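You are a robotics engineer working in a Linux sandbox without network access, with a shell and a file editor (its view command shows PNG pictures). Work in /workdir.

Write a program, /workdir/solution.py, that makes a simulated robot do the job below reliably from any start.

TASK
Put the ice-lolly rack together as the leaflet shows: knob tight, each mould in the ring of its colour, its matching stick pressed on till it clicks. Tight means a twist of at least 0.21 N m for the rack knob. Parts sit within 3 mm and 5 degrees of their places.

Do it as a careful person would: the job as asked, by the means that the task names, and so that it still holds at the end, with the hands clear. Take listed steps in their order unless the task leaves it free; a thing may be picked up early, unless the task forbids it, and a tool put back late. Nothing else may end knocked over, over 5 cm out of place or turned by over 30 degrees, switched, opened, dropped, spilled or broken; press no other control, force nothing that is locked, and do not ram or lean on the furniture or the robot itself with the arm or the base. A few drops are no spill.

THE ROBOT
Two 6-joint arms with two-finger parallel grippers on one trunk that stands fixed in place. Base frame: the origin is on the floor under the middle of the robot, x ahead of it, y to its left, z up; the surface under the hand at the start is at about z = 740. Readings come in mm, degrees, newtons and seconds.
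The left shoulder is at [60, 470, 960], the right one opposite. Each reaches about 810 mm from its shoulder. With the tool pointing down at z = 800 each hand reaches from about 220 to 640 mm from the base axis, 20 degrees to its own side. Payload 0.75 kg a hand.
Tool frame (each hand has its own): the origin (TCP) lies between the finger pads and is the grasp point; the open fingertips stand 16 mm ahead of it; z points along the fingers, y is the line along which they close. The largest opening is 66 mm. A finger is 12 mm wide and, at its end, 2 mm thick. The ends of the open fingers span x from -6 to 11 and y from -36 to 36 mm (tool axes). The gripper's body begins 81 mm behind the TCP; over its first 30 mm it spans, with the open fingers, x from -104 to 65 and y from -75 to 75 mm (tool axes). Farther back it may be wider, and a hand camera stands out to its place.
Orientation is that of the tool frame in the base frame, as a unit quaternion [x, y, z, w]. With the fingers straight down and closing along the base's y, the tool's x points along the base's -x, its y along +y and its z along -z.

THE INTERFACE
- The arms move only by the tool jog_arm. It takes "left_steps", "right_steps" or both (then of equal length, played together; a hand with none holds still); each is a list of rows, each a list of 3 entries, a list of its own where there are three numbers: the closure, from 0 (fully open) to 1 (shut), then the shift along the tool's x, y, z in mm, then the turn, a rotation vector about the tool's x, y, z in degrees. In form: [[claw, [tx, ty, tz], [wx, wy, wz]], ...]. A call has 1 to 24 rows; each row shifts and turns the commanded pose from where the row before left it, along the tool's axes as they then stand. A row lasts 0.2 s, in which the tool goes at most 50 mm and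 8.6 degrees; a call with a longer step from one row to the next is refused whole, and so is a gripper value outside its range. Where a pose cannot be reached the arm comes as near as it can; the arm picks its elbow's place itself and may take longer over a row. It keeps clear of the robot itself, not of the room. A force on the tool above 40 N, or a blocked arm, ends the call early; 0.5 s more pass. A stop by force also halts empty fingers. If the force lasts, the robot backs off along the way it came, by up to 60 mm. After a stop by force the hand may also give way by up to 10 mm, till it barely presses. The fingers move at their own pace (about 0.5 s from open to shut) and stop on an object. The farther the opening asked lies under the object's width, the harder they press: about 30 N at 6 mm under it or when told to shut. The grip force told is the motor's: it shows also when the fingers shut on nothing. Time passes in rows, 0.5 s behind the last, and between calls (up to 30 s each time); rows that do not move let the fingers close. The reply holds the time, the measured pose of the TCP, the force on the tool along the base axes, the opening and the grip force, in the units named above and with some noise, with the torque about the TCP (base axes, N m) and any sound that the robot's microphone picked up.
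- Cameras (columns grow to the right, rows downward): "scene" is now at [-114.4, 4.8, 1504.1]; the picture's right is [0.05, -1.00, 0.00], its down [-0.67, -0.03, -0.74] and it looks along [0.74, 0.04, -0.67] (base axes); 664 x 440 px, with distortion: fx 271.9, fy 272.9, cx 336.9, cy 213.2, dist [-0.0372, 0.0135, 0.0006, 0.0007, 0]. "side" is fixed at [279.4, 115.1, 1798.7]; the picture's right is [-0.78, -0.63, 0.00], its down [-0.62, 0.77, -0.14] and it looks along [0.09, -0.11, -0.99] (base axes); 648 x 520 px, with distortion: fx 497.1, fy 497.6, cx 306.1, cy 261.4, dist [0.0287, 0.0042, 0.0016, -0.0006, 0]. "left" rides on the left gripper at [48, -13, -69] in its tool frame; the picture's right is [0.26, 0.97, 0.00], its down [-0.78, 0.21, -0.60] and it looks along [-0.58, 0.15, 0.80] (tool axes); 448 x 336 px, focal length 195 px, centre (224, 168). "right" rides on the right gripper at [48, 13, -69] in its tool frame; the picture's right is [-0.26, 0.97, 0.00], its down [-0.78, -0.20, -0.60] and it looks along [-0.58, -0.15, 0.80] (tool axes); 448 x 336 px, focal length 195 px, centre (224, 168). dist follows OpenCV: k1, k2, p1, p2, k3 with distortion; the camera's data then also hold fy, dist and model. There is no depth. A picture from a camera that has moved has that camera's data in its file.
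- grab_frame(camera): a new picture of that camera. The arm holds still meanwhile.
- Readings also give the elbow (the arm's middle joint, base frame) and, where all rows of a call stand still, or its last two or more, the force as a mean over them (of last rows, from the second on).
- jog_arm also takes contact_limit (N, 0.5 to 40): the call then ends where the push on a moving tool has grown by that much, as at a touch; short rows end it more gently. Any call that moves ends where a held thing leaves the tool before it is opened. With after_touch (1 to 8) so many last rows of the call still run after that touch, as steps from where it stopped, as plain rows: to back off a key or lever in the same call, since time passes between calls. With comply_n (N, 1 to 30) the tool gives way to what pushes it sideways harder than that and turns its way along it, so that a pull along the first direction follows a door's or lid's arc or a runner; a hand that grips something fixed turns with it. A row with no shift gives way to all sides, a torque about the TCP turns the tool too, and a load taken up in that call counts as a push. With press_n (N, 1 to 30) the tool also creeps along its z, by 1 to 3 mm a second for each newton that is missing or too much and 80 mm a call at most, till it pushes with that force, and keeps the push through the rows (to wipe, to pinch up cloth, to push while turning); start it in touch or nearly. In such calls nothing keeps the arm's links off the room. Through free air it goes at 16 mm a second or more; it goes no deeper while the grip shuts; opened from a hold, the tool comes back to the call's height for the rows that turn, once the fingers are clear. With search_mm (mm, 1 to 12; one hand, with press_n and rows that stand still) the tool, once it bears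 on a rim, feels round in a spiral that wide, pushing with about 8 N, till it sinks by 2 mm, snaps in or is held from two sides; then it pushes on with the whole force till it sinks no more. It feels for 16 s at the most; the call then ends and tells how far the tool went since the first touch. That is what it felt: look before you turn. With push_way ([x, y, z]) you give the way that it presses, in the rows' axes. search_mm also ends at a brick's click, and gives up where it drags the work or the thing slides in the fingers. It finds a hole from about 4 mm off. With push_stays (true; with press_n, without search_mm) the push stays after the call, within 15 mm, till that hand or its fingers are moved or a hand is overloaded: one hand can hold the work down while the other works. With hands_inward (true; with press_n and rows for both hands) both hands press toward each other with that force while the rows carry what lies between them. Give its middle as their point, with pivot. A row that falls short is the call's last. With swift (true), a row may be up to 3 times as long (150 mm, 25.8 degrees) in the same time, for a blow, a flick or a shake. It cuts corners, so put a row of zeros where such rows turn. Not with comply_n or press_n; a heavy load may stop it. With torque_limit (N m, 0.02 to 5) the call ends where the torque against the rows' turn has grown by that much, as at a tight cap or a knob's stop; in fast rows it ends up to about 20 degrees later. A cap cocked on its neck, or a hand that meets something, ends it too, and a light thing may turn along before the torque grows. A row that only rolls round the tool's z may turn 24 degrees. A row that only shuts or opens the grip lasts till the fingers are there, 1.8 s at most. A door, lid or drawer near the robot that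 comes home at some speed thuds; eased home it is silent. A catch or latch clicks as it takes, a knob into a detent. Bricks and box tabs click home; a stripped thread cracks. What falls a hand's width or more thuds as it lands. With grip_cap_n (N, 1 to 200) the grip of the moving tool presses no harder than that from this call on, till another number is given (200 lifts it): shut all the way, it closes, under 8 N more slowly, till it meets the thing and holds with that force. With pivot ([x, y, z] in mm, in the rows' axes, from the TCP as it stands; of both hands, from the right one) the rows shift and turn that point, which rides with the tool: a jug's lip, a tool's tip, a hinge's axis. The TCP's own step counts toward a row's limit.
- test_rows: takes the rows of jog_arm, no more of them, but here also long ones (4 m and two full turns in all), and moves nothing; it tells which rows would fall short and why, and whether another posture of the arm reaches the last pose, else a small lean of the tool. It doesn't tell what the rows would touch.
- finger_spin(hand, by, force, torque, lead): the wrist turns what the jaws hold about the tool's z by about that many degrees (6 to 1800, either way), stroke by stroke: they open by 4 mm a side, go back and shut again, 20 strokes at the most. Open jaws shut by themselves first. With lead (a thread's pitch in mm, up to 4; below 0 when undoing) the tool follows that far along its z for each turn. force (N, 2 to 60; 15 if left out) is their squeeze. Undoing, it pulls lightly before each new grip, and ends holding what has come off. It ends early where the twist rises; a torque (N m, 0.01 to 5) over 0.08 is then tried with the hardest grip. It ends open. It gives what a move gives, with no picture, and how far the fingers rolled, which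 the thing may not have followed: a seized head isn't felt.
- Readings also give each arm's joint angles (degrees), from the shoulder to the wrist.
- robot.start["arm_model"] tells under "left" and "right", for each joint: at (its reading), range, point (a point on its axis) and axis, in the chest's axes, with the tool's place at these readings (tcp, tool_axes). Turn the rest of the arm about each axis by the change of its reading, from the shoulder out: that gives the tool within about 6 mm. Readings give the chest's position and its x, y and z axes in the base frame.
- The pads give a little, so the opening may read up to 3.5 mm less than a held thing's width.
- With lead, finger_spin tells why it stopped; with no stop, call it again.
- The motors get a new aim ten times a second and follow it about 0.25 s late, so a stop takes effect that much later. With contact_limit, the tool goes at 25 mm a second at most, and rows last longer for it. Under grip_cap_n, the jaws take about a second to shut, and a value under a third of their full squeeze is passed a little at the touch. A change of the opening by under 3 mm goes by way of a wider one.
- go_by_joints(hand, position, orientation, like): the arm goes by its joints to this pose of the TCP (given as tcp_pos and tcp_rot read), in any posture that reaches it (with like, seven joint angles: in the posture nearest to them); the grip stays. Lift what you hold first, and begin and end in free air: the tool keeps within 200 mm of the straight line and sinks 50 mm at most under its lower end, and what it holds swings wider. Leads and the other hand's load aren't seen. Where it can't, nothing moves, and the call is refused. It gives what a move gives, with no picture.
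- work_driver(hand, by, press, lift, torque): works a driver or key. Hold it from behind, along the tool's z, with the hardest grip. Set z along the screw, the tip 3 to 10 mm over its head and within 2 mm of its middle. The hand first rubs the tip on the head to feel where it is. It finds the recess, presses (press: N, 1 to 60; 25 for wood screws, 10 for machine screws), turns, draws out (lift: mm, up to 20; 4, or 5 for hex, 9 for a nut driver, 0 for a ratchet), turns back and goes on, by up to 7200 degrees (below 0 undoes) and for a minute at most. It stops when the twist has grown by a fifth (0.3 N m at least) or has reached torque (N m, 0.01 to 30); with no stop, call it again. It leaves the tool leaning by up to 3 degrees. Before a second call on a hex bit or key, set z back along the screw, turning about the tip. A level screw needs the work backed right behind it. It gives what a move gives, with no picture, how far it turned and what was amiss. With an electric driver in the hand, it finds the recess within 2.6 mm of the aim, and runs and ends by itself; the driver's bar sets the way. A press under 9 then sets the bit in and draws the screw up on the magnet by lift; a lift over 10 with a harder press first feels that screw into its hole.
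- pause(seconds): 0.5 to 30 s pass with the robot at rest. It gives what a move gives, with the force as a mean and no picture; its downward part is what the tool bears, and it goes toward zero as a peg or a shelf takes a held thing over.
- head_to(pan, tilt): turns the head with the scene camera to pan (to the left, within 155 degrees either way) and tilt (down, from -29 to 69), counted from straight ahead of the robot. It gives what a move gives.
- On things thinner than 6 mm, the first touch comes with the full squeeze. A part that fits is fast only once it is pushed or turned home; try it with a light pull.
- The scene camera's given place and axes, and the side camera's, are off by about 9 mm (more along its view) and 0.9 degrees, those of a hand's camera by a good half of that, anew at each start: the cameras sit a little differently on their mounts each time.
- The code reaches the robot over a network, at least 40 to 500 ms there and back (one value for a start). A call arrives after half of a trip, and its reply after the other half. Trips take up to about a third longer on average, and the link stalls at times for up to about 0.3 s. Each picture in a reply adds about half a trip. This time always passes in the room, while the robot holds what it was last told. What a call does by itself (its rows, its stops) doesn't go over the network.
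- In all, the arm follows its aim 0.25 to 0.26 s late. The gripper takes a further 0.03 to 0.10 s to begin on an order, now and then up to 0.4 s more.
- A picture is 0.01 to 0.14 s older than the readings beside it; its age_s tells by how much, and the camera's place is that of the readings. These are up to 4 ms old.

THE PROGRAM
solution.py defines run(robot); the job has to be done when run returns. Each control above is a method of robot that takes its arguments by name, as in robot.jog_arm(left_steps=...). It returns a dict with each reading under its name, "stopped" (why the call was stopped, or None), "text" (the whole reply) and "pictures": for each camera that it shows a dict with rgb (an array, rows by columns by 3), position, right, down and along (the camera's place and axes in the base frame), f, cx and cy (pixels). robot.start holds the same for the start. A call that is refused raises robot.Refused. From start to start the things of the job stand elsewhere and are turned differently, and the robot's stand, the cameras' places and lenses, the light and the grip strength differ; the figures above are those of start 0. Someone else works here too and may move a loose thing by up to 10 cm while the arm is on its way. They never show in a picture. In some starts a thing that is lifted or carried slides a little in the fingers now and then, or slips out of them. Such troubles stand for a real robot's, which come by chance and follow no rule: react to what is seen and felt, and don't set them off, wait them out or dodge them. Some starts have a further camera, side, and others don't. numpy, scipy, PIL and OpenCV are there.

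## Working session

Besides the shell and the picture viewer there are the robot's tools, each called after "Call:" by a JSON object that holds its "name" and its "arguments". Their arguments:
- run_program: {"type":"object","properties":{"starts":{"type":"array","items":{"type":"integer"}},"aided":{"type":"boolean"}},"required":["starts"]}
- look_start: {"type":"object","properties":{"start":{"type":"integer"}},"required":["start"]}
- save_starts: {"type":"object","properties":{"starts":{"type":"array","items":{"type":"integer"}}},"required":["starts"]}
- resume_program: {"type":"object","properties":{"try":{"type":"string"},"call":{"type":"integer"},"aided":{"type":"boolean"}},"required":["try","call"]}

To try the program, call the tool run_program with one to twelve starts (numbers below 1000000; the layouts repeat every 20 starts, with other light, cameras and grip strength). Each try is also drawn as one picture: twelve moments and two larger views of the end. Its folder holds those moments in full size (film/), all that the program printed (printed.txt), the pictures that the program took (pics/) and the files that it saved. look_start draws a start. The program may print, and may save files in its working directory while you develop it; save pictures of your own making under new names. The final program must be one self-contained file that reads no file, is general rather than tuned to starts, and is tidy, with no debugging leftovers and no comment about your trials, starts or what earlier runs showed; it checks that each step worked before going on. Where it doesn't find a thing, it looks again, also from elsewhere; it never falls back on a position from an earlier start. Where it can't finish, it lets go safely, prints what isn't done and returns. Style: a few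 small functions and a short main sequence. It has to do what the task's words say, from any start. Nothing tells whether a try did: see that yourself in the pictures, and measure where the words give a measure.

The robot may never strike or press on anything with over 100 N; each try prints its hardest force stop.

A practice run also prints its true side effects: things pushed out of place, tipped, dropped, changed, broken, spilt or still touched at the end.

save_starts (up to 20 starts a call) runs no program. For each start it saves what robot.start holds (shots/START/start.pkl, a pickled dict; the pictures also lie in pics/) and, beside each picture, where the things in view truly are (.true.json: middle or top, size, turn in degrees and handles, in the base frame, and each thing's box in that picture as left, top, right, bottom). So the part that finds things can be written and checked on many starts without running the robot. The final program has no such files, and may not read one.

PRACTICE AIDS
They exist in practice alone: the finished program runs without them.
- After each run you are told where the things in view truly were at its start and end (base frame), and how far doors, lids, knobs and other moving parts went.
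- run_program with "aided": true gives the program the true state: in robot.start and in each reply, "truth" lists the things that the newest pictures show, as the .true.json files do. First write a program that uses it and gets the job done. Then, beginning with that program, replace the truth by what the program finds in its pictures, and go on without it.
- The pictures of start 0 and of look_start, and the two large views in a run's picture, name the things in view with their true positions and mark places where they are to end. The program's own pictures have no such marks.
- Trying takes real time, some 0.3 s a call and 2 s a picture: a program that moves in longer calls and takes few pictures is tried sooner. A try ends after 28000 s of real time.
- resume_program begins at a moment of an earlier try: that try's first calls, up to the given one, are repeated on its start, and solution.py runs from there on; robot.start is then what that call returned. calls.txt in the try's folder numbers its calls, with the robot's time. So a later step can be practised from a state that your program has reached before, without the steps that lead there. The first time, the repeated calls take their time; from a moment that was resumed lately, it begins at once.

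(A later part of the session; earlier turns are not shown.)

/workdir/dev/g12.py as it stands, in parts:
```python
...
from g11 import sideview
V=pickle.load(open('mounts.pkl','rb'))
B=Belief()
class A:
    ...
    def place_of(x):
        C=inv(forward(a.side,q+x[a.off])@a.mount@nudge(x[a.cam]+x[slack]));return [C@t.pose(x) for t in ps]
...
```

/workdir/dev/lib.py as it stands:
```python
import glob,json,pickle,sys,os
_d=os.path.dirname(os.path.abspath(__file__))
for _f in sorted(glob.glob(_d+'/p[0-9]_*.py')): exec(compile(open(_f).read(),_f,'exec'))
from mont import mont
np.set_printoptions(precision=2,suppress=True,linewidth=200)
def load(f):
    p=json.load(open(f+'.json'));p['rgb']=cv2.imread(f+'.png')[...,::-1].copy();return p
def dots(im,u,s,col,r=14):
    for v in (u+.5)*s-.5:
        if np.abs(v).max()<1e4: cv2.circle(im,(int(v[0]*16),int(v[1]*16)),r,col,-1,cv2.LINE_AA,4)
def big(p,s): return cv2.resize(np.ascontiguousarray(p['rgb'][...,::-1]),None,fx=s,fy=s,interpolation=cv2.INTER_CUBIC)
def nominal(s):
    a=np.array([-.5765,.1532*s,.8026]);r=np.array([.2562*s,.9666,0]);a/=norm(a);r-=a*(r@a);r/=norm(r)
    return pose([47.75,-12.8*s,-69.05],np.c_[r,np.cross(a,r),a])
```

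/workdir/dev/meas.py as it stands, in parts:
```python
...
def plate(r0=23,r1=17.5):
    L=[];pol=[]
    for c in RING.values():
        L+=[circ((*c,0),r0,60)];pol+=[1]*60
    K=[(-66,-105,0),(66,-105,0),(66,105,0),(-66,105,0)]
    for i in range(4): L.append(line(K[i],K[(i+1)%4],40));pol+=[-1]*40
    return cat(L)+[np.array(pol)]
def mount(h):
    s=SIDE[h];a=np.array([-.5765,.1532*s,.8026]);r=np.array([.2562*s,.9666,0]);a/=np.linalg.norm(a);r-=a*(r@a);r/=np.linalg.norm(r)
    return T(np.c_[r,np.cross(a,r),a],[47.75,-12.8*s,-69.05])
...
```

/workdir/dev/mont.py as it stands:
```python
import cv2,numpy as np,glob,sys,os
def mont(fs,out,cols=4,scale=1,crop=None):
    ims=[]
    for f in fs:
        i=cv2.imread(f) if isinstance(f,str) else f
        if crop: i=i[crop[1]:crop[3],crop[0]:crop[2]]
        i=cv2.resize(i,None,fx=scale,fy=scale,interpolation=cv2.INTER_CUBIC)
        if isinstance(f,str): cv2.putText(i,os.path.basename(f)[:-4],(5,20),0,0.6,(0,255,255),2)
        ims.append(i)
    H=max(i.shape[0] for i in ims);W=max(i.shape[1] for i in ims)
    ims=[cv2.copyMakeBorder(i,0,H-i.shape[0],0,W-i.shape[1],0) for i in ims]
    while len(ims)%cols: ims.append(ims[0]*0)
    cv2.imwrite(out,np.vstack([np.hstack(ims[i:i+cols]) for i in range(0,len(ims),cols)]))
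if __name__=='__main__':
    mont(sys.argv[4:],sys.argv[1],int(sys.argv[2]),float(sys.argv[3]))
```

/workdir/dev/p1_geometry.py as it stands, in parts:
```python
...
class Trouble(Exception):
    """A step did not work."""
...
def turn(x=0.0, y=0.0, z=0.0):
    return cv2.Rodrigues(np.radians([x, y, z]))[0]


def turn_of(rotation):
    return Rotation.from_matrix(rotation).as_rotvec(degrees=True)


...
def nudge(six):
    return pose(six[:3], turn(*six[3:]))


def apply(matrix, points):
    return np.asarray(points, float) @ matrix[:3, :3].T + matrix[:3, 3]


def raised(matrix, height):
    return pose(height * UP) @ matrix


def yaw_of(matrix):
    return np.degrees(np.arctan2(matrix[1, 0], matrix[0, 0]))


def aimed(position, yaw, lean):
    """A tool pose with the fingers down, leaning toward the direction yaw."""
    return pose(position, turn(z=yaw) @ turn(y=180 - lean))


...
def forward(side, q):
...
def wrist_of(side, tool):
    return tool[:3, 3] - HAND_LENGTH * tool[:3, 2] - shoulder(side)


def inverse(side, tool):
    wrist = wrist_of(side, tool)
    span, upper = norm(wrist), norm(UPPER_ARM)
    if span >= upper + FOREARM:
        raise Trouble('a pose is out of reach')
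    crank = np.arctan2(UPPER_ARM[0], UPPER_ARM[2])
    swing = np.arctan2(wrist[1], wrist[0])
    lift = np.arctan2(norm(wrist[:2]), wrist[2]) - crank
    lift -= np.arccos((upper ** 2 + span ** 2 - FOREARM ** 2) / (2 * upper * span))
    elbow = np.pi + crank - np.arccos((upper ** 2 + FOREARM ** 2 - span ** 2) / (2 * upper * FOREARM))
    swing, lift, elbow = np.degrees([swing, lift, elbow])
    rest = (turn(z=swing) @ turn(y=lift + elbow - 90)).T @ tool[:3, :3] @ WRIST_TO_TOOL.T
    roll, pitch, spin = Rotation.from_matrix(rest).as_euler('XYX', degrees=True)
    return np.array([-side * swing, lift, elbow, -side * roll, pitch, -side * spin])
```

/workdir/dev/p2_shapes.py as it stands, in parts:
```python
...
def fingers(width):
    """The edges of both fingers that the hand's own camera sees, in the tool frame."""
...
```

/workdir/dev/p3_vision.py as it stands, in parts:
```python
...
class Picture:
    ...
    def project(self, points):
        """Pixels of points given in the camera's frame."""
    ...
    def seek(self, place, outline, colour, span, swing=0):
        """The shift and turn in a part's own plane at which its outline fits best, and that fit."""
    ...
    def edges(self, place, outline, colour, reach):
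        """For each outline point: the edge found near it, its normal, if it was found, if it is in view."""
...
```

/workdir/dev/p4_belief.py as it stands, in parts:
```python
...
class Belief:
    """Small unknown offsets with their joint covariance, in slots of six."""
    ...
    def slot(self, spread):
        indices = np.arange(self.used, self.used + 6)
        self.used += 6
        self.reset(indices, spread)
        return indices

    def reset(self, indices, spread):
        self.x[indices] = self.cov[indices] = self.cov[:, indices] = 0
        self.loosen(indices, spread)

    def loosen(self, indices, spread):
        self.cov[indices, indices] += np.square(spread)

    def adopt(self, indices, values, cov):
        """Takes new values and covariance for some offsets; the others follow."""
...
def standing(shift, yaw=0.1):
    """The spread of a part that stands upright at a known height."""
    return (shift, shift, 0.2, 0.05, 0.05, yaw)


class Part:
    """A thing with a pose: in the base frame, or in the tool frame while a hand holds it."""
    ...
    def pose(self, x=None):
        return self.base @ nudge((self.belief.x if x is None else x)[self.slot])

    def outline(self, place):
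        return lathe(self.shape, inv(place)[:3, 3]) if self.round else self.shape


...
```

View /workdir/v/a.png

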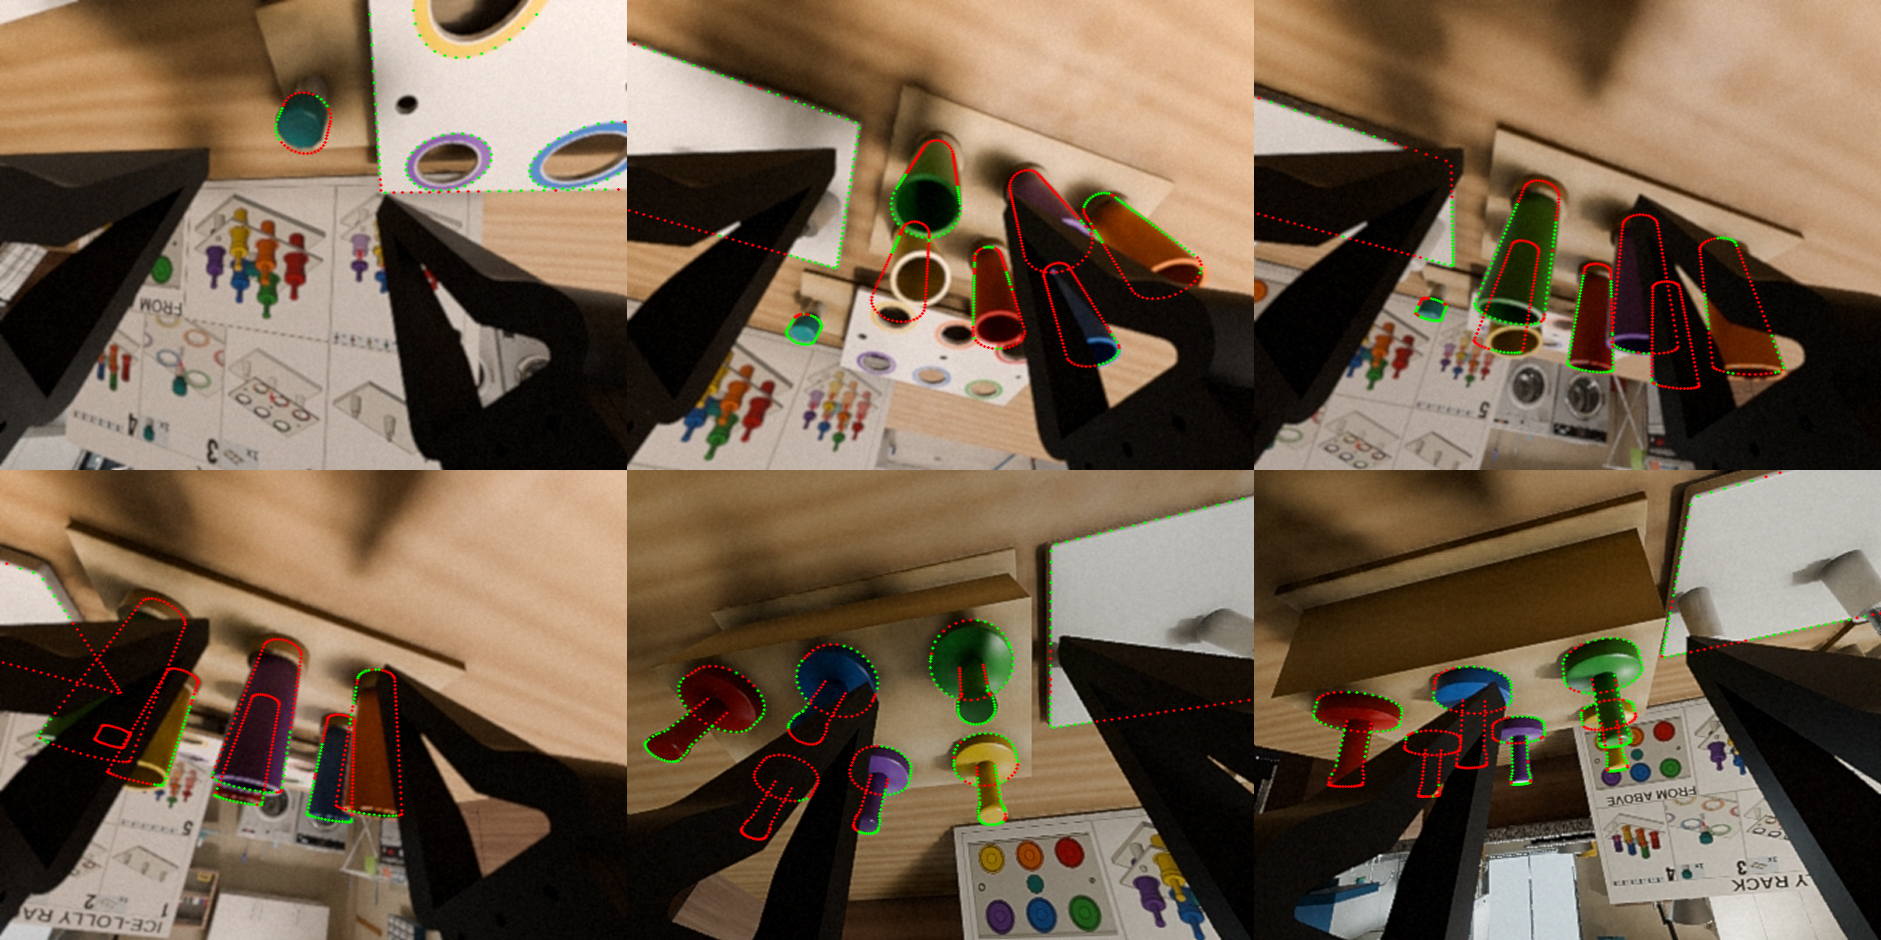

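View /workdir/v/b.png

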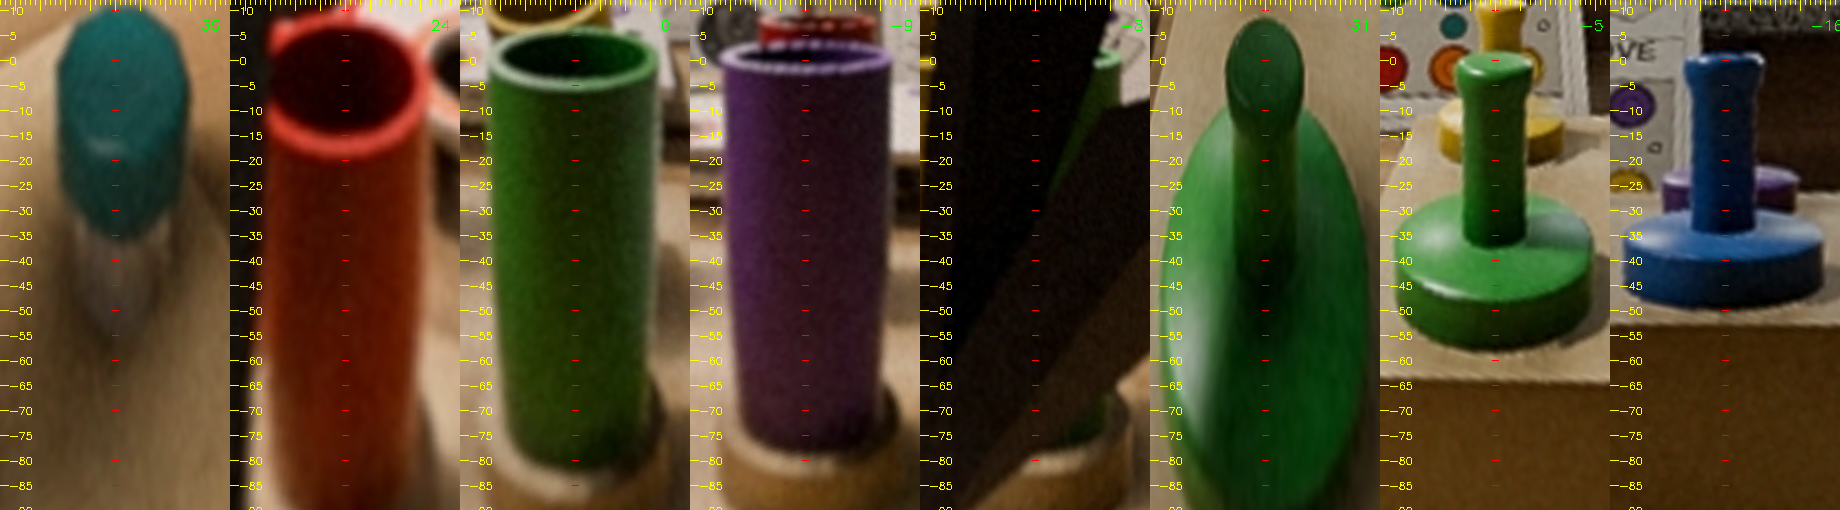

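```bash
cd /workdir/dev; cat > g13.py <<'E'
from lib import *
for s in range(20):
    o=pickle.load(open(f'../shots/{s}/start.pkl','rb'))
    tr={t['name']:t for t in json.load(open(f'../shots/{s}/pics/000_scene.true.json'))['things']}
    g=lambda n:(tr[n]['centre'][:2],tr[n]['yaw']) if n in tr else None
    print(s,np.round(o['left_tcp_pos']),np.round(o['right_tcp_pos']),o['left_tcp_rot'],o['right_tcp_rot'],g('lolly stand'),g('lolly rack plate'),g('rack knob'))
print(o.keys()); print(o['text'][:1500])
E
python3 g13.py | cut -c1-260
```

```text
0 [329. 130. 989.] [ 325. -140. 1046.] [0.001, 1.0, 0.005, -0.004] [0.0, 1.0, -0.004, -0.003] ([490.0, -4.0], -91.0) ([627.0, 230.0], -90.0) ([627.0, 85.0], 180.0)
1 [367. 200. 997.] [ 326. -717.  999.] [0.001, 1.0, 0.004, -0.004] [0.001, 1.0, 0.011, -0.015] ([458.0, -8.0], -86.0) ([627.0, 230.0], -90.0) ([627.0, 85.0], 180.0)
2 [ 369.  198. 1028.] [ 316. -160. 1082.] [0.001, 1.0, 0.005, -0.005] [-0.001, 1.0, -0.004, -0.003] ([477.0, -15.0], -97.0) ([627.0, 230.0], -90.0) ([627.0, 85.0], 180.0)
3 [ 320.  151. 1040.] [ 369. -197. 1038.] [0.001, 1.0, 0.004, -0.003] [-0.002, 1.0, -0.003, -0.004] ([468.0, -9.0], -98.0) ([627.0, 230.0], -90.0) ([627.0, 85.0], 180.0)
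4 [ 313.  167. 1070.] [ 385. -163.  959.] [0.001, 1.0, 0.004, -0.003] [0.0, 1.0, -0.004, -0.004] ([477.0, -16.0], -97.0) ([627.0, 230.0], -90.0) ([627.0, 85.0], 180.0)
5 [ 267.  114. 1071.] [ 338. -106. 1029.] [0.001, 1.0, 0.005, -0.003] [-0.001, 1.0, -0.004, -0.004] ([493.0, -18.0], -88.0) ([627.0, 230.0], -90.0) ([627.0, 85.0], 180.0)
6 [297. 743. 976.] [ 282.  -68. 1052.] [0.0, 1.0, -0.014, -0.012] [-0.001, 1.0, -0.006, -0.002] ([527.0, 22.0], -88.0) ([671.0, 265.0], -92.0) ([667.0, 120.0], 178.0)
7 [426. 232. 980.] [ 334. -117.  992.] [0.0, 1.0, 0.003, -0.005] [0.0, 1.0, -0.005, -0.003] ([459.0, -12.0], -88.0) ([619.0, 218.0], -89.0) ([622.0, 73.0], -179.0)
8 [ 373.  190. 1017.] [ 269. -110. 1081.] [0.002, 1.0, 0.003, -0.004] [0.001, 1.0, -0.004, -0.003] ([489.0, -4.0], -89.0) ([627.0, 230.0], -90.0) ([627.0, 85.0], 180.0)
9 [ 329.  132. 1030.] [ 334. -117.  990.] [0.001, 1.0, 0.005, -0.004] [0.0, 1.0, -0.006, -0.004] ([463.0, -27.0], -90.0) ([627.0, 230.0], -90.0) ([627.0, 85.0], 180.0)
10 [348. 691. 993.] [ 262. -126. 1076.] [0.0, 1.0, -0.011, -0.014] [0.0, 1.0, -0.005, -0.003] ([469.0, -62.0], -93.0) ([627.0, 180.0], -90.0) ([627.0, 35.0], 180.0)
11 [ 329.  131. 1017.] [ 376. -182. 1003.] [0.001, 1.0, 0.004, -0.004] [-0.001, 1.0, -0.004, -0.005] ([478.0, -31.0], -88.0) ([624.0, 223.0], -91.0) ([620.0, 78.0], 179.0)
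12 [ 324.  142. 1035.] [ 387. -157.  958.] [0.002, 1.0, 0.004, -0.003] [-0.001, 1.0, -0.004, -0.005] ([480.0, -9.0], -88.0) ([627.0, 230.0], -90.0) ([627.0, 85.0], 180.0)
13 [ 337.  111. 1033.] [ 275.  -93. 1057.] [0.0, 1.0, 0.005, -0.004] [0.0, 1.0, -0.005, -0.003] ([453.0, -10.0], -84.0) ([627.0, 230.0], -90.0) ([627.0, 85.0], 180.0)
14 [ 309.  173. 1055.] [ 334. -116.  983.] [0.001, 1.0, 0.004, -0.003] [-0.001, 1.0, -0.005, -0.003] ([462.0, 3.0], -89.0) ([627.0, 230.0], -90.0) ([627.0, 85.0], 180.0)
15 [ 276.   92. 1061.] [ 335. -114. 1032.] [0.001, 1.0, 0.006, -0.003] [0.0, 1.0, -0.005, -0.004] ([460.0, -1.0], -91.0) ([627.0, 230.0], -90.0) ([627.0, 85.0], 180.0)
16 [ 323.  146. 1045.] [ 370. -196. 1016.] [0.001, 1.0, 0.004, -0.004] [0.0, 1.0, -0.004, -0.004] ([472.0, -30.0], -88.0) ([627.0, 230.0], -90.0) ([627.0, 85.0], 180.0)
17 [ 322.  147. 1032.] [ 271. -101. 1061.] [0.001, 1.0, 0.005, -0.004] [0.0, 1.0, -0.005, -0.004] ([492.0, -18.0], -88.0) ([627.0, 230.0], -90.0) ([627.0, 85.0], 180.0)
18 [ 324.  721. 1063.] [ 266. -116. 1074.] [-0.001, 1.0, -0.013, -0.014] [0.0, 1.0, -0.004, -0.003] ([471.0, -6.0], -93.0) ([627.0, 230.0], -90.0) ([627.0, 85.0], 180.0)
19 [367. 201. 996.] [ 274.  -94. 1069.] [0.002, 1.0, 0.004, -0.004] [0.001, 1.0, -0.006, -0.004] ([458.0, -17.0], -92.0) ([627.0, 230.0], -90.0) ([627.0, 85.0], 180.0)
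dict_keys(['stopped', 'text', 'clock', 'left_tcp_pos', 'left_tcp_rot', 'left_wrist_force', 'left_ft_torque', 'left_grip_width', 'left_grip_force', 'left_joint angles', 'left_elbow', 'right_tcp_pos', 'right_tcp_rot', 'right_wrist_force', 'right_ft_torque', 'rig
clock: 0.0
left_tcp_pos: [367.1, 200.9, 995.6]
left_tcp_rot: [0.002, 1.0, 0.004, -0.004]
left_wrist_force: [-0.4, -0.8, 0.2]
left_ft_torque: [0.01, -0.01, -0.02]
left_grip_width: 66.1
left_grip_force: 0.1
left_joint angles: [41.3, 10.8, 0.0, 88.5, 0.0, 81.5, 41.1]
left_elbow: [145.9, 394.0, 1244.1]
right_tcp_pos: [274.0, -93.6, 1069.2]
right_tcp_rot: [0.001, 1.0, -0.006, -0.004]
right_wrist_force: [0.1, 0.4, -0.1]
right_ft_torque: [0.06, -0.04, 0.02]
right_grip_width: 66.1
right_grip_force: 0.2
right_joint angles: [60.3, 15.6, 0.0, 67.5, 0.1, 97.7, 60.4]
right_elbow: [128.2, -349.8, 1233.0]
chest position: [0.1, 0.2, 960.1]
chest axes: [[1.0, -0.0004, 0.0], [0.0004, 1.0, 0.0], [0.0, 0.0, 1.0]]
head pan, tilt: [-3.0, 58.2]
```

```bash
cd /workdir; P=runs/003_start0/pics; python3 dev/mont.py v/a.png 3 1.2 $P/004_left.png $P/008_left.png $P/013_left.png; python3 - <<'E'
import cv2,numpy as np
a=cv2.imread('/workdir/v/a.png');b=cv2.imread('/workdir/runs/003_start0/pics/085_scene.png')[130:330,130:530];b=cv2.resize(b,(a.shape[1],a.shape[1]//2),interpolation=cv2.INTER_CUBIC)
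cv2.imwrite('/workdir/v/a.png',np.vstack([a,b[:650]]))
E
```

```text
(no output)
```

View /workdir/v/a.png

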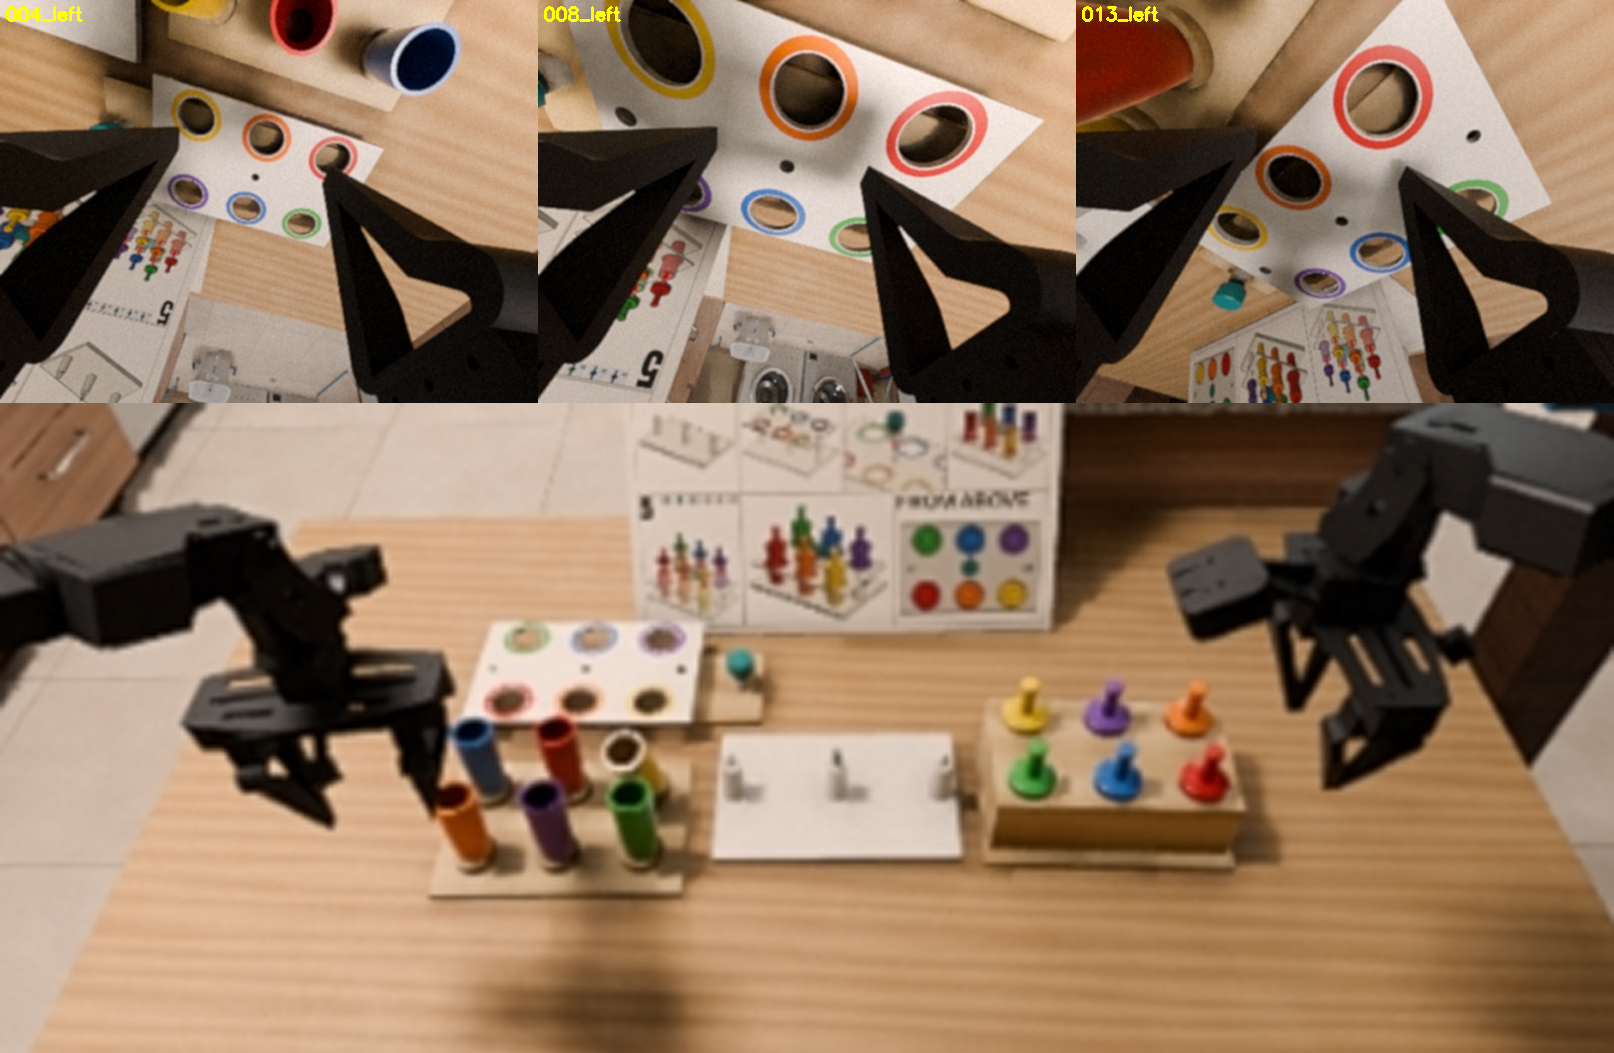

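```bash
cd /workdir/dev; cat > p5_arm.py <<'E'

# ---------------------------------------------------------------- one arm

OPENING = 66.1
STIFFNESS = np.array([3.2, 2.2, 3.0, 0.5, 1.0, 0.4])  # N m for each degree that a joint lags


def between(start, end, step, turn_step):
    """Poses from start (left out) to end, evenly spaced."""
    shift, spin = end[:3, 3] - start[:3, 3], turn_of(start[:3, :3].T @ end[:3, :3])
    count = int(max(norm(shift) / step, norm(spin) / turn_step)) + 1
    return [pose(start[:3, 3] + t * shift, start[:3, :3] @ turn(*t * spin)) for t in np.arange(1, count + 1) / count]


class Arm:
    """Moves one hand to true poses, though its joints stick and read wrong, and looks through its camera."""

    def __init__(self, robot, name, belief):
        self.robot, self.name, self.belief = robot, name, belief
        self.side = 1 if name == 'left' else -1
        self.reply, self.claw, self.sounds = robot.start, 0.0, ''
        self.command = self.reading()
        self.q = inverse(self.side, self.command)
        self.mount = inv(self.command) @ Picture(robot.start['pictures'][name]).camera
        self.offsets = belief.slot(2.5)
        self.lens = belief.slot((4, 4, 6, 0.35, 0.35, 0.35))
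        self.wobble = belief.slot(1)
        self.way = np.ones(6)
        self.lag = {1: np.array([0.25, 0.5, 0.8, -0.3, 0.1, 0.3]), -1: np.array([-0.2, -2.1, -0.35, -0.8, -0.7, -0.1])}

    def reading(self):
        return pose(self.reply[self.name + '_tcp_pos'],
                    Rotation.from_quat(self.reply[self.name + '_tcp_rot']).as_matrix())

    def tool(self):
        """Where the tool truly is."""
        return forward(self.side, self.q + self.belief.x[self.offsets])

    def width(self):
        return self.reply[self.name + '_grip_width']

    def note(self, reply):
        self.reply = reply
        self.sounds += ''.join(line for line in reply['text'].lower().split('\n') if 'sound' in line)
        self.moved_to(inverse(self.side, self.reading()))

    def moved_to(self, q):
        self.belief.loosen(self.offsets, 0.025 * np.sqrt(np.abs(q - self.q).max()))
        self.q = q

    def play(self, commands, **options):
        """Sends the tool's commanded poses as rows."""
        rows = []
        for command in commands:
            for step in between(self.command, command, 45, 8):
                change = inv(self.command) @ step
                rows.append([self.claw, change[:3, 3].tolist(), turn_of(change[:3, :3]).tolist()])
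                self.command = step
        for first in range(0, len(rows), 24):
            self.note(self.robot.jog_arm(**{self.name + '_steps': rows[first:first + 24]}, **options))
            if self.reply['stopped'] or 'out of reach' in self.reply['text']:
                self.command = forward(self.side, self.q + self.lag_at(self.q, 0))
                return False
        return True

    def load(self, q):
        """The shoulder sticks the more, the farther the arm is stretched."""
        return np.array([1, norm(wrist_of(self.side, forward(self.side, q))[:2]) / 550, 1, 1, 1, 1])

    def lag_at(self, q, way):
        return (1 + way) / 2 * self.lag[1] + (1 - way) / 2 * self.lag[-1] * self.load(q)

    def move(self, *goals, step=25, free=True, push=0, **options):
        """Goes along straight lines, with the command ahead by what each joint's friction needs."""
        path = [self.tool()]
        for goal in goals:
            path += between(path[-1], goal, step, 6)
        path[-1:] = [path[-1]] if step < 12 else between(path[-2], path[-1], 12, 3) + [path[-1]]
        commands, anchor = [], self.q
        for tool in path[1:]:
            q = inverse(self.side, tool) - self.belief.x[self.offsets]
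            moving = np.abs(q - anchor) > 0.06
            self.way, anchor = np.where(moving, np.sign(q - anchor), self.way), np.where(moving, q, anchor)
            commands.append(forward(self.side, q + self.lag_at(q, self.way)))
        done = self.play(commands, **options)
        if done and free:
            miss = 0.7 * np.clip(q - self.q, -0.6, 0.6)
            self.lag[1] += miss * (self.way > 0)
            self.lag[-1] += miss * (self.way < 0) / self.load(q)
        return done

    def miss(self, goal):
        change = inv(goal) @ self.tool()
        return max(norm(change[:3, 3]), 1.5 * norm(turn_of(change[:3, :3])))

    def settle(self, goal, within=1.0, tries=4):
        for _ in range(tries):
            if self.miss(goal) > within:
                self.move(goal, step=8)

    def grip(self, width, **options):
        self.claw = float(np.clip(1 - width / OPENING, 0, 1))
        self.play([self.command], **options)

    def jump(self, goal):
        """Goes by joints through free air; afterwards the commanded pose is known exactly."""
        self.note(self.robot.go_by_joints(hand=self.name, position=goal[:3, 3].tolist(),
                                          orientation=Rotation.from_matrix(goal[:3, :3]).as_quat().tolist()))
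        self.command = goal

    def picture(self):
        picture = Picture(self.robot.grab_frame(camera=self.name)['pictures'][self.name])
        self.moved_to(inverse(self.side, picture.camera @ inv(self.mount)))
        self.belief.reset(self.wobble, (0.2, 0.2, 0.2, 0.07, 0.07, 0.07))
        return picture

    def places(self, parts, x):
        """The parts' poses in the camera's frame."""
        in_tool = inv(self.mount @ nudge(x[self.lens] + x[self.wobble]))
        in_base = in_tool @ inv(forward(self.side, self.q + x[self.offsets]))
        return [(in_tool if part.held else in_base) @ part.pose(x) for part in parts]

    def track(self, picture, parts, start=None, reach=8):
        """Fits the parts to the picture and returns those that were found where expected."""
        start = self.belief.x if start is None else start
        while parts:
            free = np.concatenate([self.offsets, self.lens, self.wobble] + [part.slot for part in parts])
            x, cov, shares = fit_outlines(self.belief, picture, parts, free,
                                          lambda x: self.places(parts, x), start, reach)
            if min(shares) > 0.35:
                self.belief.adopt(free, x[free], cov)
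                break
            parts = [part for part, share in zip(parts, shares) if share > min(shares)]
        return parts

    def spot(self, picture, part, span, others=()):
        """Finds a standing part anew, within span of where it was."""
        part.put(part.pose(), standing(span / 2, 0.1 if part.round else 5))
        place, = self.places([part], self.belief.x)
        start = self.belief.x.copy()
        start[part.slot], _ = picture.seek(place, part.outline(place), part.colour, span, 0 if part.round else 9)
        return part in self.track(picture, [part, *others], start, 12)

    def calibrate(self):
        """Finds from the fingers' outlines how the camera truly sits on the hand."""
        own = Part(self.belief, 'fingers', 'black', STAND, 0)
        own.put(np.eye(4), 0.05, held=True)
        for width in (OPENING, 26):
            self.grip(width)
            picture, own.shape = self.picture(), fingers(self.width())
            start = self.belief.x.copy()
            shift, _ = picture.seek(self.places([own], start)[0], own.shape, 'black', 15)
            start[self.lens[:3]] -= shift[:3] @ self.mount[:3, :3]
            if not self.track(picture, [own], start, 12):
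                raise Trouble(f'the {self.name} camera does not show its fingers')

E
cat > dbg.py <<'E'

# ================= development only
import pickle as _pk, time as _tm
np.set_printoptions(precision=1,suppress=True,linewidth=200)
_LOG=open('log.txt','w');_N=[0];_REC=[];_TRUTH={}
def log(*a): print(f'[{_N[0]}]',*a,file=_LOG,flush=True)
class _Robot:
    def __init__(s,r): s._r=r;s.start=r.start;s.Refused=r.Refused
    def __getattr__(s,n):
        f=getattr(s._r,n)
        def g(**k):
            _N[0]+=1
            o=f(**k)
            ex=[l for l in o['text'].split('\n') if not l.startswith(('left_','right_','chest','head','clock','left joints allow','right joints allow','truth'))]
            if n!='grab_frame' and (ex or o['stopped'] or n!='jog_arm'): log(n,{a:b for a,b in k.items() if 'steps' not in a},o['stopped'],ex)
            t=o.get('truth')
            if t:
                for a in (t['things'] if isinstance(t,dict) else t): _TRUTH[a['name']]=a
            return o
        return g
def _dots(im,u,s,col,r=14):
    for v in (u+.5)*s-.5:
        if np.abs(v).max()<1e4: cv2.circle(im,(int(v[0]*16),int(v[1]*16)),r,col,-1,cv2.LINE_AA,4)
_fit=fit_outlines
def fit_outlines(belief,picture,parts,free,place_of,start,reach):
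    b0=place_of(belief.x)
    x,cov,sh=_fit(belief,picture,parts,free,place_of,start,reach)
    im=cv2.resize(np.ascontiguousarray(picture.data['rgb'][...,::-1]),None,fx=1.5,fy=1.5,interpolation=cv2.INTER_CUBIC)
    pl=place_of(x)
    for t,p in zip(parts,pl):
        ol=t.outline(p);e,n,g,v=picture.edges(p,ol,t.colour,2);u=picture.project(apply(p,ol[:,0]));_dots(im,u[g],1.5,(0,255,0));_dots(im,u[~g],1.5,(0,0,255))
    k=0
    import os
    while os.path.exists(f'o{_N[0]:03d}_{k}.jpg'): k+=1
    cv2.imwrite(f'o{_N[0]:03d}_{k}.jpg',im)
    _REC.append(dict(n=_N[0],parts=[(t.name,t.colour,t.held,p,q) for t,p,q in zip(parts,b0,pl)],shares=sh))
    log('fit',*[f'{t.name}{"*" if t.held else ""} {s:.2f} d{(inv(a)@b)[:3,3]} at{t.pose(x)[:3,3]}{turn_of(t.pose(x)[:3,:3]) if not t.round else t.pose(x)[:3,2]*57.3 if t.held else ""};' for t,s,a,b in zip(parts,sh,b0,pl)])
    return x,cov,sh
_move=Arm.move
def _m(s,*g,**k):
    r=_move(s,*g,**k);t=s.tool()
    log(s.name[0],'move',g[-1][:3,3],'err',t[:3,3]-g[-1][:3,3],turn_of(t[:3,:3]@g[-1][:3,:3].T),'way',''.join('+' if w>0 else '-' for w in s.way),'e',np.round(inverse(s.side,s.command)-s.q,2).tolist(),'F',s.reply[s.name+'_wrist_force'],'w',s.width(),'t',s.reply['clock'])
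    return r
Arm.move=_m
_grip=Arm.grip
def _g(s,*a,**k):
    _grip(s,*a,**k);log(s.name[0],'grip',a,s.width(),s.reply[s.name+'_grip_force'],s.tool()[:3,3])
Arm.grip=_g
_run=run
def run(robot):
    try: _run(_Robot(robot))
    except Exception:
        import traceback;log(traceback.format_exc());print(traceback.format_exc()[-600:])
    finally: _pk.dump(_REC,open('rec.pkl','wb'))
E
cat > p6_task.py <<'E'

# ---------------------------------------------------------------- the job

BASE_TOP, PLATE_TOP = 752.0, 795.0
WORK_PLACE = np.array([310.0, 0.0, BASE_TOP])


def park_pose(side):
    return aimed((330, 420 * side, 1000), 0, 0)


def survey(robot, part, centre, span):
    """Finds a part roughly with the head's camera."""
    picture = Picture(robot.grab_frame(camera='scene')['pictures']['scene'])
    base = pose((*centre, part.top))
    place = inv(picture.camera) @ base
    shift, fit = picture.seek(place, part.outline(place), part.colour, span, 0 if part.round else 12)
    part.put(base @ nudge(shift), standing(20))
    return fit

E
cat > e3.py <<'E'
def run(robot):
    B=Belief();L,R=Arm(robot,'left',B),Arm(robot,'right',B)
    for a in (L,R):
        a.jump(park_pose(a.side));log('jump',a.reading()[:3,3],np.round(inverse(a.side,a.command)-a.q,2).tolist(),a.reply['clock'])
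    robot.head_to(pan=0,tilt=50)
    for a in (L,R): a.calibrate();log('lens',B.x[a.lens]);a.grip(66)
    stand=Part(B,'stand','white',STAND,BASE_TOP);plate=Part(B,'plate','white',PLATE,773)
    log(survey(robot,stand,(490,0),(120,120)),stand.pose()[:3,3])
    log(survey(robot,plate,(620,220),(100,140)),plate.pose()[:3,3])
    c=stand.pose()[:3,3]
    L.move(aimed(c+(-70,60,190),-40,15))
    L.spot(L.picture(),stand,45);c=stand.pose()[:3,3]
    L.move(aimed(c+(-50,10,140),-15,20))
    L.track(L.picture(),[stand]);c=stand.pose()[:3,3]
    L.grip(50)
    L.move(aimed(c+(0,0,90),-50,25));L.track(L.picture(),[stand]);c=stand.pose()[:3,3]
    g=aimed(c+(0,0,25),-50,25);L.move(g,step=10);L.settle(g);L.track(L.picture(),[stand])
    L.grip(0)
    H=inv(stand.pose())@L.tool()
    L.move(pose((310-c[0],0,0))@stand.pose()@H,pose(WORK_PLACE)@H,step=12,free=False)
    stand.put(pose(np.r_[(L.tool()@inv(H))[:2,3],BASE_TOP],turn(z=yaw_of(L.tool()@inv(H)))),standing(5,3));L.track(L.picture(),[stand],reach=14)
    L.move(L.tool());L.grip(50)
    L.move(raised(L.tool(),80),aimed(WORK_PLACE+(-40,30,150),-30,10));L.spot(L.picture(),stand,20)
    log('truth',_TRUTH.get('lolly stand'))
    # plate
    c=plate.pose()[:3,3]
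    L.move(aimed((400,200,940),-20,10),aimed(c+(-70,33,140),0,10));L.spot(L.picture(),plate,40)
    L.grip(54)
    def web(h): return plate.pose()@aimed((-42,33,h),0,4)
    L.move(web(45));L.track(L.picture(),[plate]);L.settle(web(30))
    L.move(web(6),step=6);L.settle(web(6));L.track(L.picture(),[plate]);log('truth',_TRUTH.get('lolly rack plate'))
    L.grip(0)
    plate.put(inv(L.tool())@plate.pose(),(2,2,2,2,2,2),True)
    L.move(raised(L.tool(),20),step=6,free=False);L.track(L.picture(),[plate])
    L.move(raised(L.tool(),30),aimed((L.tool()[0,3]-10,L.tool()[1,3],880),0,4),step=15)
    def over(h,dx=0): return stand.pose()@pose((dx,0,PLATE_TOP-BASE_TOP+h))@inv(plate.pose())
    L.move(over(80,20),step=18);B.loosen(plate.slot,.5);L.track(L.picture(),[plate,stand])
    L.move(over(30),step=10);B.loosen(plate.slot,.2);L.track(L.picture(),[plate,stand])
    L.move(over(22),step=4);L.settle(over(22),.6);L.track(L.picture(),[plate,stand])
    for h in (19,16,13,10,6,2,-2,-6):
        L.move(over(h),step=3,free=h>17);B.loosen(plate.slot,.3);L.track(L.picture(),[plate,stand]);d=inv(stand.pose())@L.tool()@plate.pose();log('REL',h,d[:3,3]-(0,0,43),np.round(turn_of(d[:3,:3]),2).tolist())
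    L.move(L.tool());L.grip(50);L.move(raised(L.tool(),80),step=10)
    plate.put(raised(stand.pose(),43),(2,2,5,2,2,2));L.track(L.picture(),[plate,stand])
    L.move(park_pose(1));robot.grab_frame(camera='scene')
E
cat > mk.sh <<'E'
#!/bin/bash
cd /workdir/dev; cat p[0-9]_*.py "$@" > ../solution.py; python3 -m py_compile ../solution.py && wc -l ../solution.py; rm -rf ../__pycache__
E
chmod +x mk.sh; ./mk.sh e3.py dbg.py
cat > g14.py <<'E'
from lib import *
V=pickle.load(open('mounts.pkl','rb'))
for k,h in enumerate(('left','right')):
  for s in range(20):
    o=pickle.load(open(f'../shots/{s}/start.pkl','rb'))
    class R: start=o;grab_frame=lambda self,camera:o
    B=Belief();a=Arm(R(),h,B);pic=a.picture()
    own=Part(B,'f','black',fingers(66.1),0);own.put(np.eye(4),.05,True)
    st=B.x.copy();sh,sc=pic.seek(a.places([own],st)[0],own.shape,'black',15);st[a.lens[:3]]-=sh[:3]@a.mount[:3,:3]
    free=np.r_[a.lens,a.wobble];x,cov,f=fit_outlines(B,pic,[own],free,lambda x:a.places([own],x),st,12)
    print(h,s,round(sc,2),round(f[0],2),x[a.lens][:3],x[a.lens][:3]-V[20*k+s,:3])
E
python3 g14.py
```

```text
597 ../solution.py
left 0 0.84 0.9 [ 6.27  6.67 -7.8 ] [ 0.73 -0.14 -0.53]
left 1 0.95 0.96 [ 9.33  5.15 -1.73] [ 0.26  0.66 -0.36]
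left 2 0.94 0.92 [-4.15  3.22 -4.59] [-0.61  0.32 -0.19]
left 3 0.95 1.0 [ 0.11  3.85 -7.91] [ 0.01 -0.08 -0.35]
left 4 0.98 1.0 [-1.19 -5.14 -1.51] [-0.23  0.91 -0.87]
left 5 0.97 0.96 [-4.43  5.01 -1.5 ] [ 0.57  0.25 -0.59]
left 6 0.97 0.96 [-7.04  2.52 -8.46] [ 0.01 -0.21 -0.28]
left 7 0.97 0.91 [ 0.34 -2.51 -1.16] [ 0.54  0.94 -0.65]
left 8 0.86 0.97 [-0.9   1.72 10.58] [-0.    0.89 -0.03]
left 9 0.93 0.93 [-0.95  4.36 -3.07] [ 0.12  0.51 -0.07]
left 10 0.97 0.97 [ 4.59  2.35 -1.52] [-0.08  0.67 -0.28]
left 11 0.98 0.94 [-5.29 -2.38  1.72] [ 0.49  0.34 -0.38]
left 12 0.97 1.0 [-1.27  0.96 -7.2 ] [ 0.69 -0.11 -0.66]
left 13 0.92 0.92 [-1.74 -4.43 -0.76] [ 0.02  0.5  -0.89]
left 14 0.98 0.99 [1.37 2.53 0.15] [ 0.47  0.59 -0.49]
left 15 0.88 0.92 [  1.28   2.41 -14.43] [-0.02  0.73 -0.65]
left 16 0.99 1.0 [-2.7   0.7   2.67] [ 0.42  0.28 -0.5 ]
left 17 0.99 0.99 [-0.22  1.87 -0.1 ] [ 0.21  0.34 -0.11]
left 18 0.98 1.0 [ 2.93  0.01 -7.  ] [ 0.22  0.77 -0.47]
left 19 0.92 0.98 [ -2.36  -5.09 -10.49] [-0.34  0.53 -0.49]
right 0 0.98 1.0 [-8.45 -1.82  0.3 ] [-1.48 -0.11  0.77]
right 1 1.0 1.0 [ 0.86 -1.51  0.5 ] [-0.28 -1.07  0.37]
right 2 0.93 1.0 [0.47 2.62 7.12] [-0.68 -1.07  0.5 ]
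right 3 0.97 0.99 [-1.09  3.86  0.15] [ 0.34 -0.1   0.44]
right 4 1.0 1.0 [-1.19 -1.09 -9.61] [ 0.58 -0.26  0.73]
right 5 0.98 0.98 [-3.6   1.26 -0.52] [-1.17 -0.29  0.48]
right 6 0.99 1.0 [-1.69  4.3  -2.91] [-0.28 -0.15  0.65]
right 7 0.96 0.98 [-1.76 -1.72 -7.78] [-0.14 -0.28  0.53]
right 8 0.85 1.0 [  4.21  -1.34 -10.82] [-0.22 -0.7   0.56]
right 9 0.98 0.98 [0.95 1.97 5.19] [ 0.41 -0.39  0.98]
right 10 0.92 0.99 [-1.35  0.43 -8.61] [-0.94 -0.72  0.51]
right 11 1.0 1.0 [-0.1   3.47  0.33] [-0.17 -0.39  0.61]
right 12 0.78 0.99 [-0.34 -4.25  7.15] [-0.92 -0.05  0.76]
right 13 0.97 0.97 [-1.3   4.33  2.63] [-0.14 -0.01  0.64]
right 14 0.87 0.86 [-1.25  4.13  0.41] [ 0.08 -1.29  0.44]
right 15 0.95 0.94 [-0.38  0.18 -6.86] [ 0.28 -0.07  0.3 ]
right 16 0.99 0.99 [ 4.37 -4.37 -2.56] [-0.01 -0.05  0.83]
right 17 0.98 0.99 [-3.03  3.15 -8.44] [-0.13 -0.72  0.4 ]
right 18 0.87 1.0 [ 0.29 -1.61  7.62] [-0.09 -0.78  0.2 ]
right 19 0.89 0.93 [ 3.09  0.55 -2.28] [-0.49 -0.6   0.43]
```

Call:
{"name": "run_program", "arguments": {"starts": [0], "aided": true}}

```text
start 0: the program ran to its end; ended at 97 s after 82 calls; force stops 0; side effects: none; picture: runs/005_start0/film.png
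truly, at the start (base frame, mm): lolly stand middle [490.0, -4.0, 774.0], turned -91.0 degrees; lolly rack plate middle [627.0, 230.0, 770.0], turned -90.0 degrees; red lolly mould middle [497.0, 230.0, 789.0], turned 180.0 degrees; orange lolly mould middle [427.0, 300.0, 789.0], turned 180.0 degrees; yellow lolly mould middle [497.0, 160.0, 789.0], turned 180.0 degrees; green lolly mould middle [427.0, 160.0, 789.0], turned 180.0 degrees; blue lolly mould middle [497.0, 300.0, 789.0], turned 180.0 degrees; purple lolly mould middle [427.0, 230.0, 789.0], turned 180.0 degrees; rack knob middle [627.0, 85.0, 767.0], turned 180.0 degrees; red lolly stick middle [446.0, -303.0, 807.0], turned 177.0 degrees; orange lolly stick middle [516.0, -307.0, 807.0], turned 177.0 degrees; yellow lolly stick middle [522.0, -167.0, 807.0], turned 177.0 degrees; green lolly stick middle [452.0, -163.0, 807.0], turned 177.0 degrees; blue lolly stick middle [449.0, -233.0, 807.0], turned 177.0 degrees; purple lolly stick middle [519.0, -237.0, 807.0], turned 177.0 degrees; mould board middle [462.0, 230.0, 750.0], turned -90.0 degrees
truly, at the end (base frame, mm): lolly stand middle [312.0, 5.0, 774.0], turned -92.0 degrees; lolly rack plate middle [312.0, 4.0, 792.0], turned -92.0 degrees; red lolly mould middle [497.0, 230.0, 789.0], turned 180.0 degrees; orange lolly mould middle [427.0, 300.0, 789.0], turned 180.0 degrees; yellow lolly mould middle [497.0, 160.0, 789.0], turned 180.0 degrees; green lolly mould middle [427.0, 160.0, 789.0], turned 180.0 degrees; blue lolly mould middle [497.0, 300.0, 789.0], turned 180.0 degrees; purple lolly mould middle [427.0, 230.0, 789.0], turned 180.0 degrees; rack knob middle [627.0, 85.0, 767.0], turned 180.0 degrees; red lolly stick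 middle [446.0, -303.0, 807.0], turned 177.0 degrees; orange lolly stick middle [516.0, -307.0, 807.0], turned 177.0 degrees; yellow lolly stick middle [522.0, -167.0, 807.0], turned 177.0 degrees; green lolly stick middle [452.0, -163.0, 807.0], turned 177.0 degrees; blue lolly stick middle [449.0, -233.0, 807.0], turned 177.0 degrees; purple lolly stick middle [519.0, -237.0, 807.0], turned 177.0 degrees; stick block middle [484.0, -235.0, 774.0], turned -93.0 degrees
```

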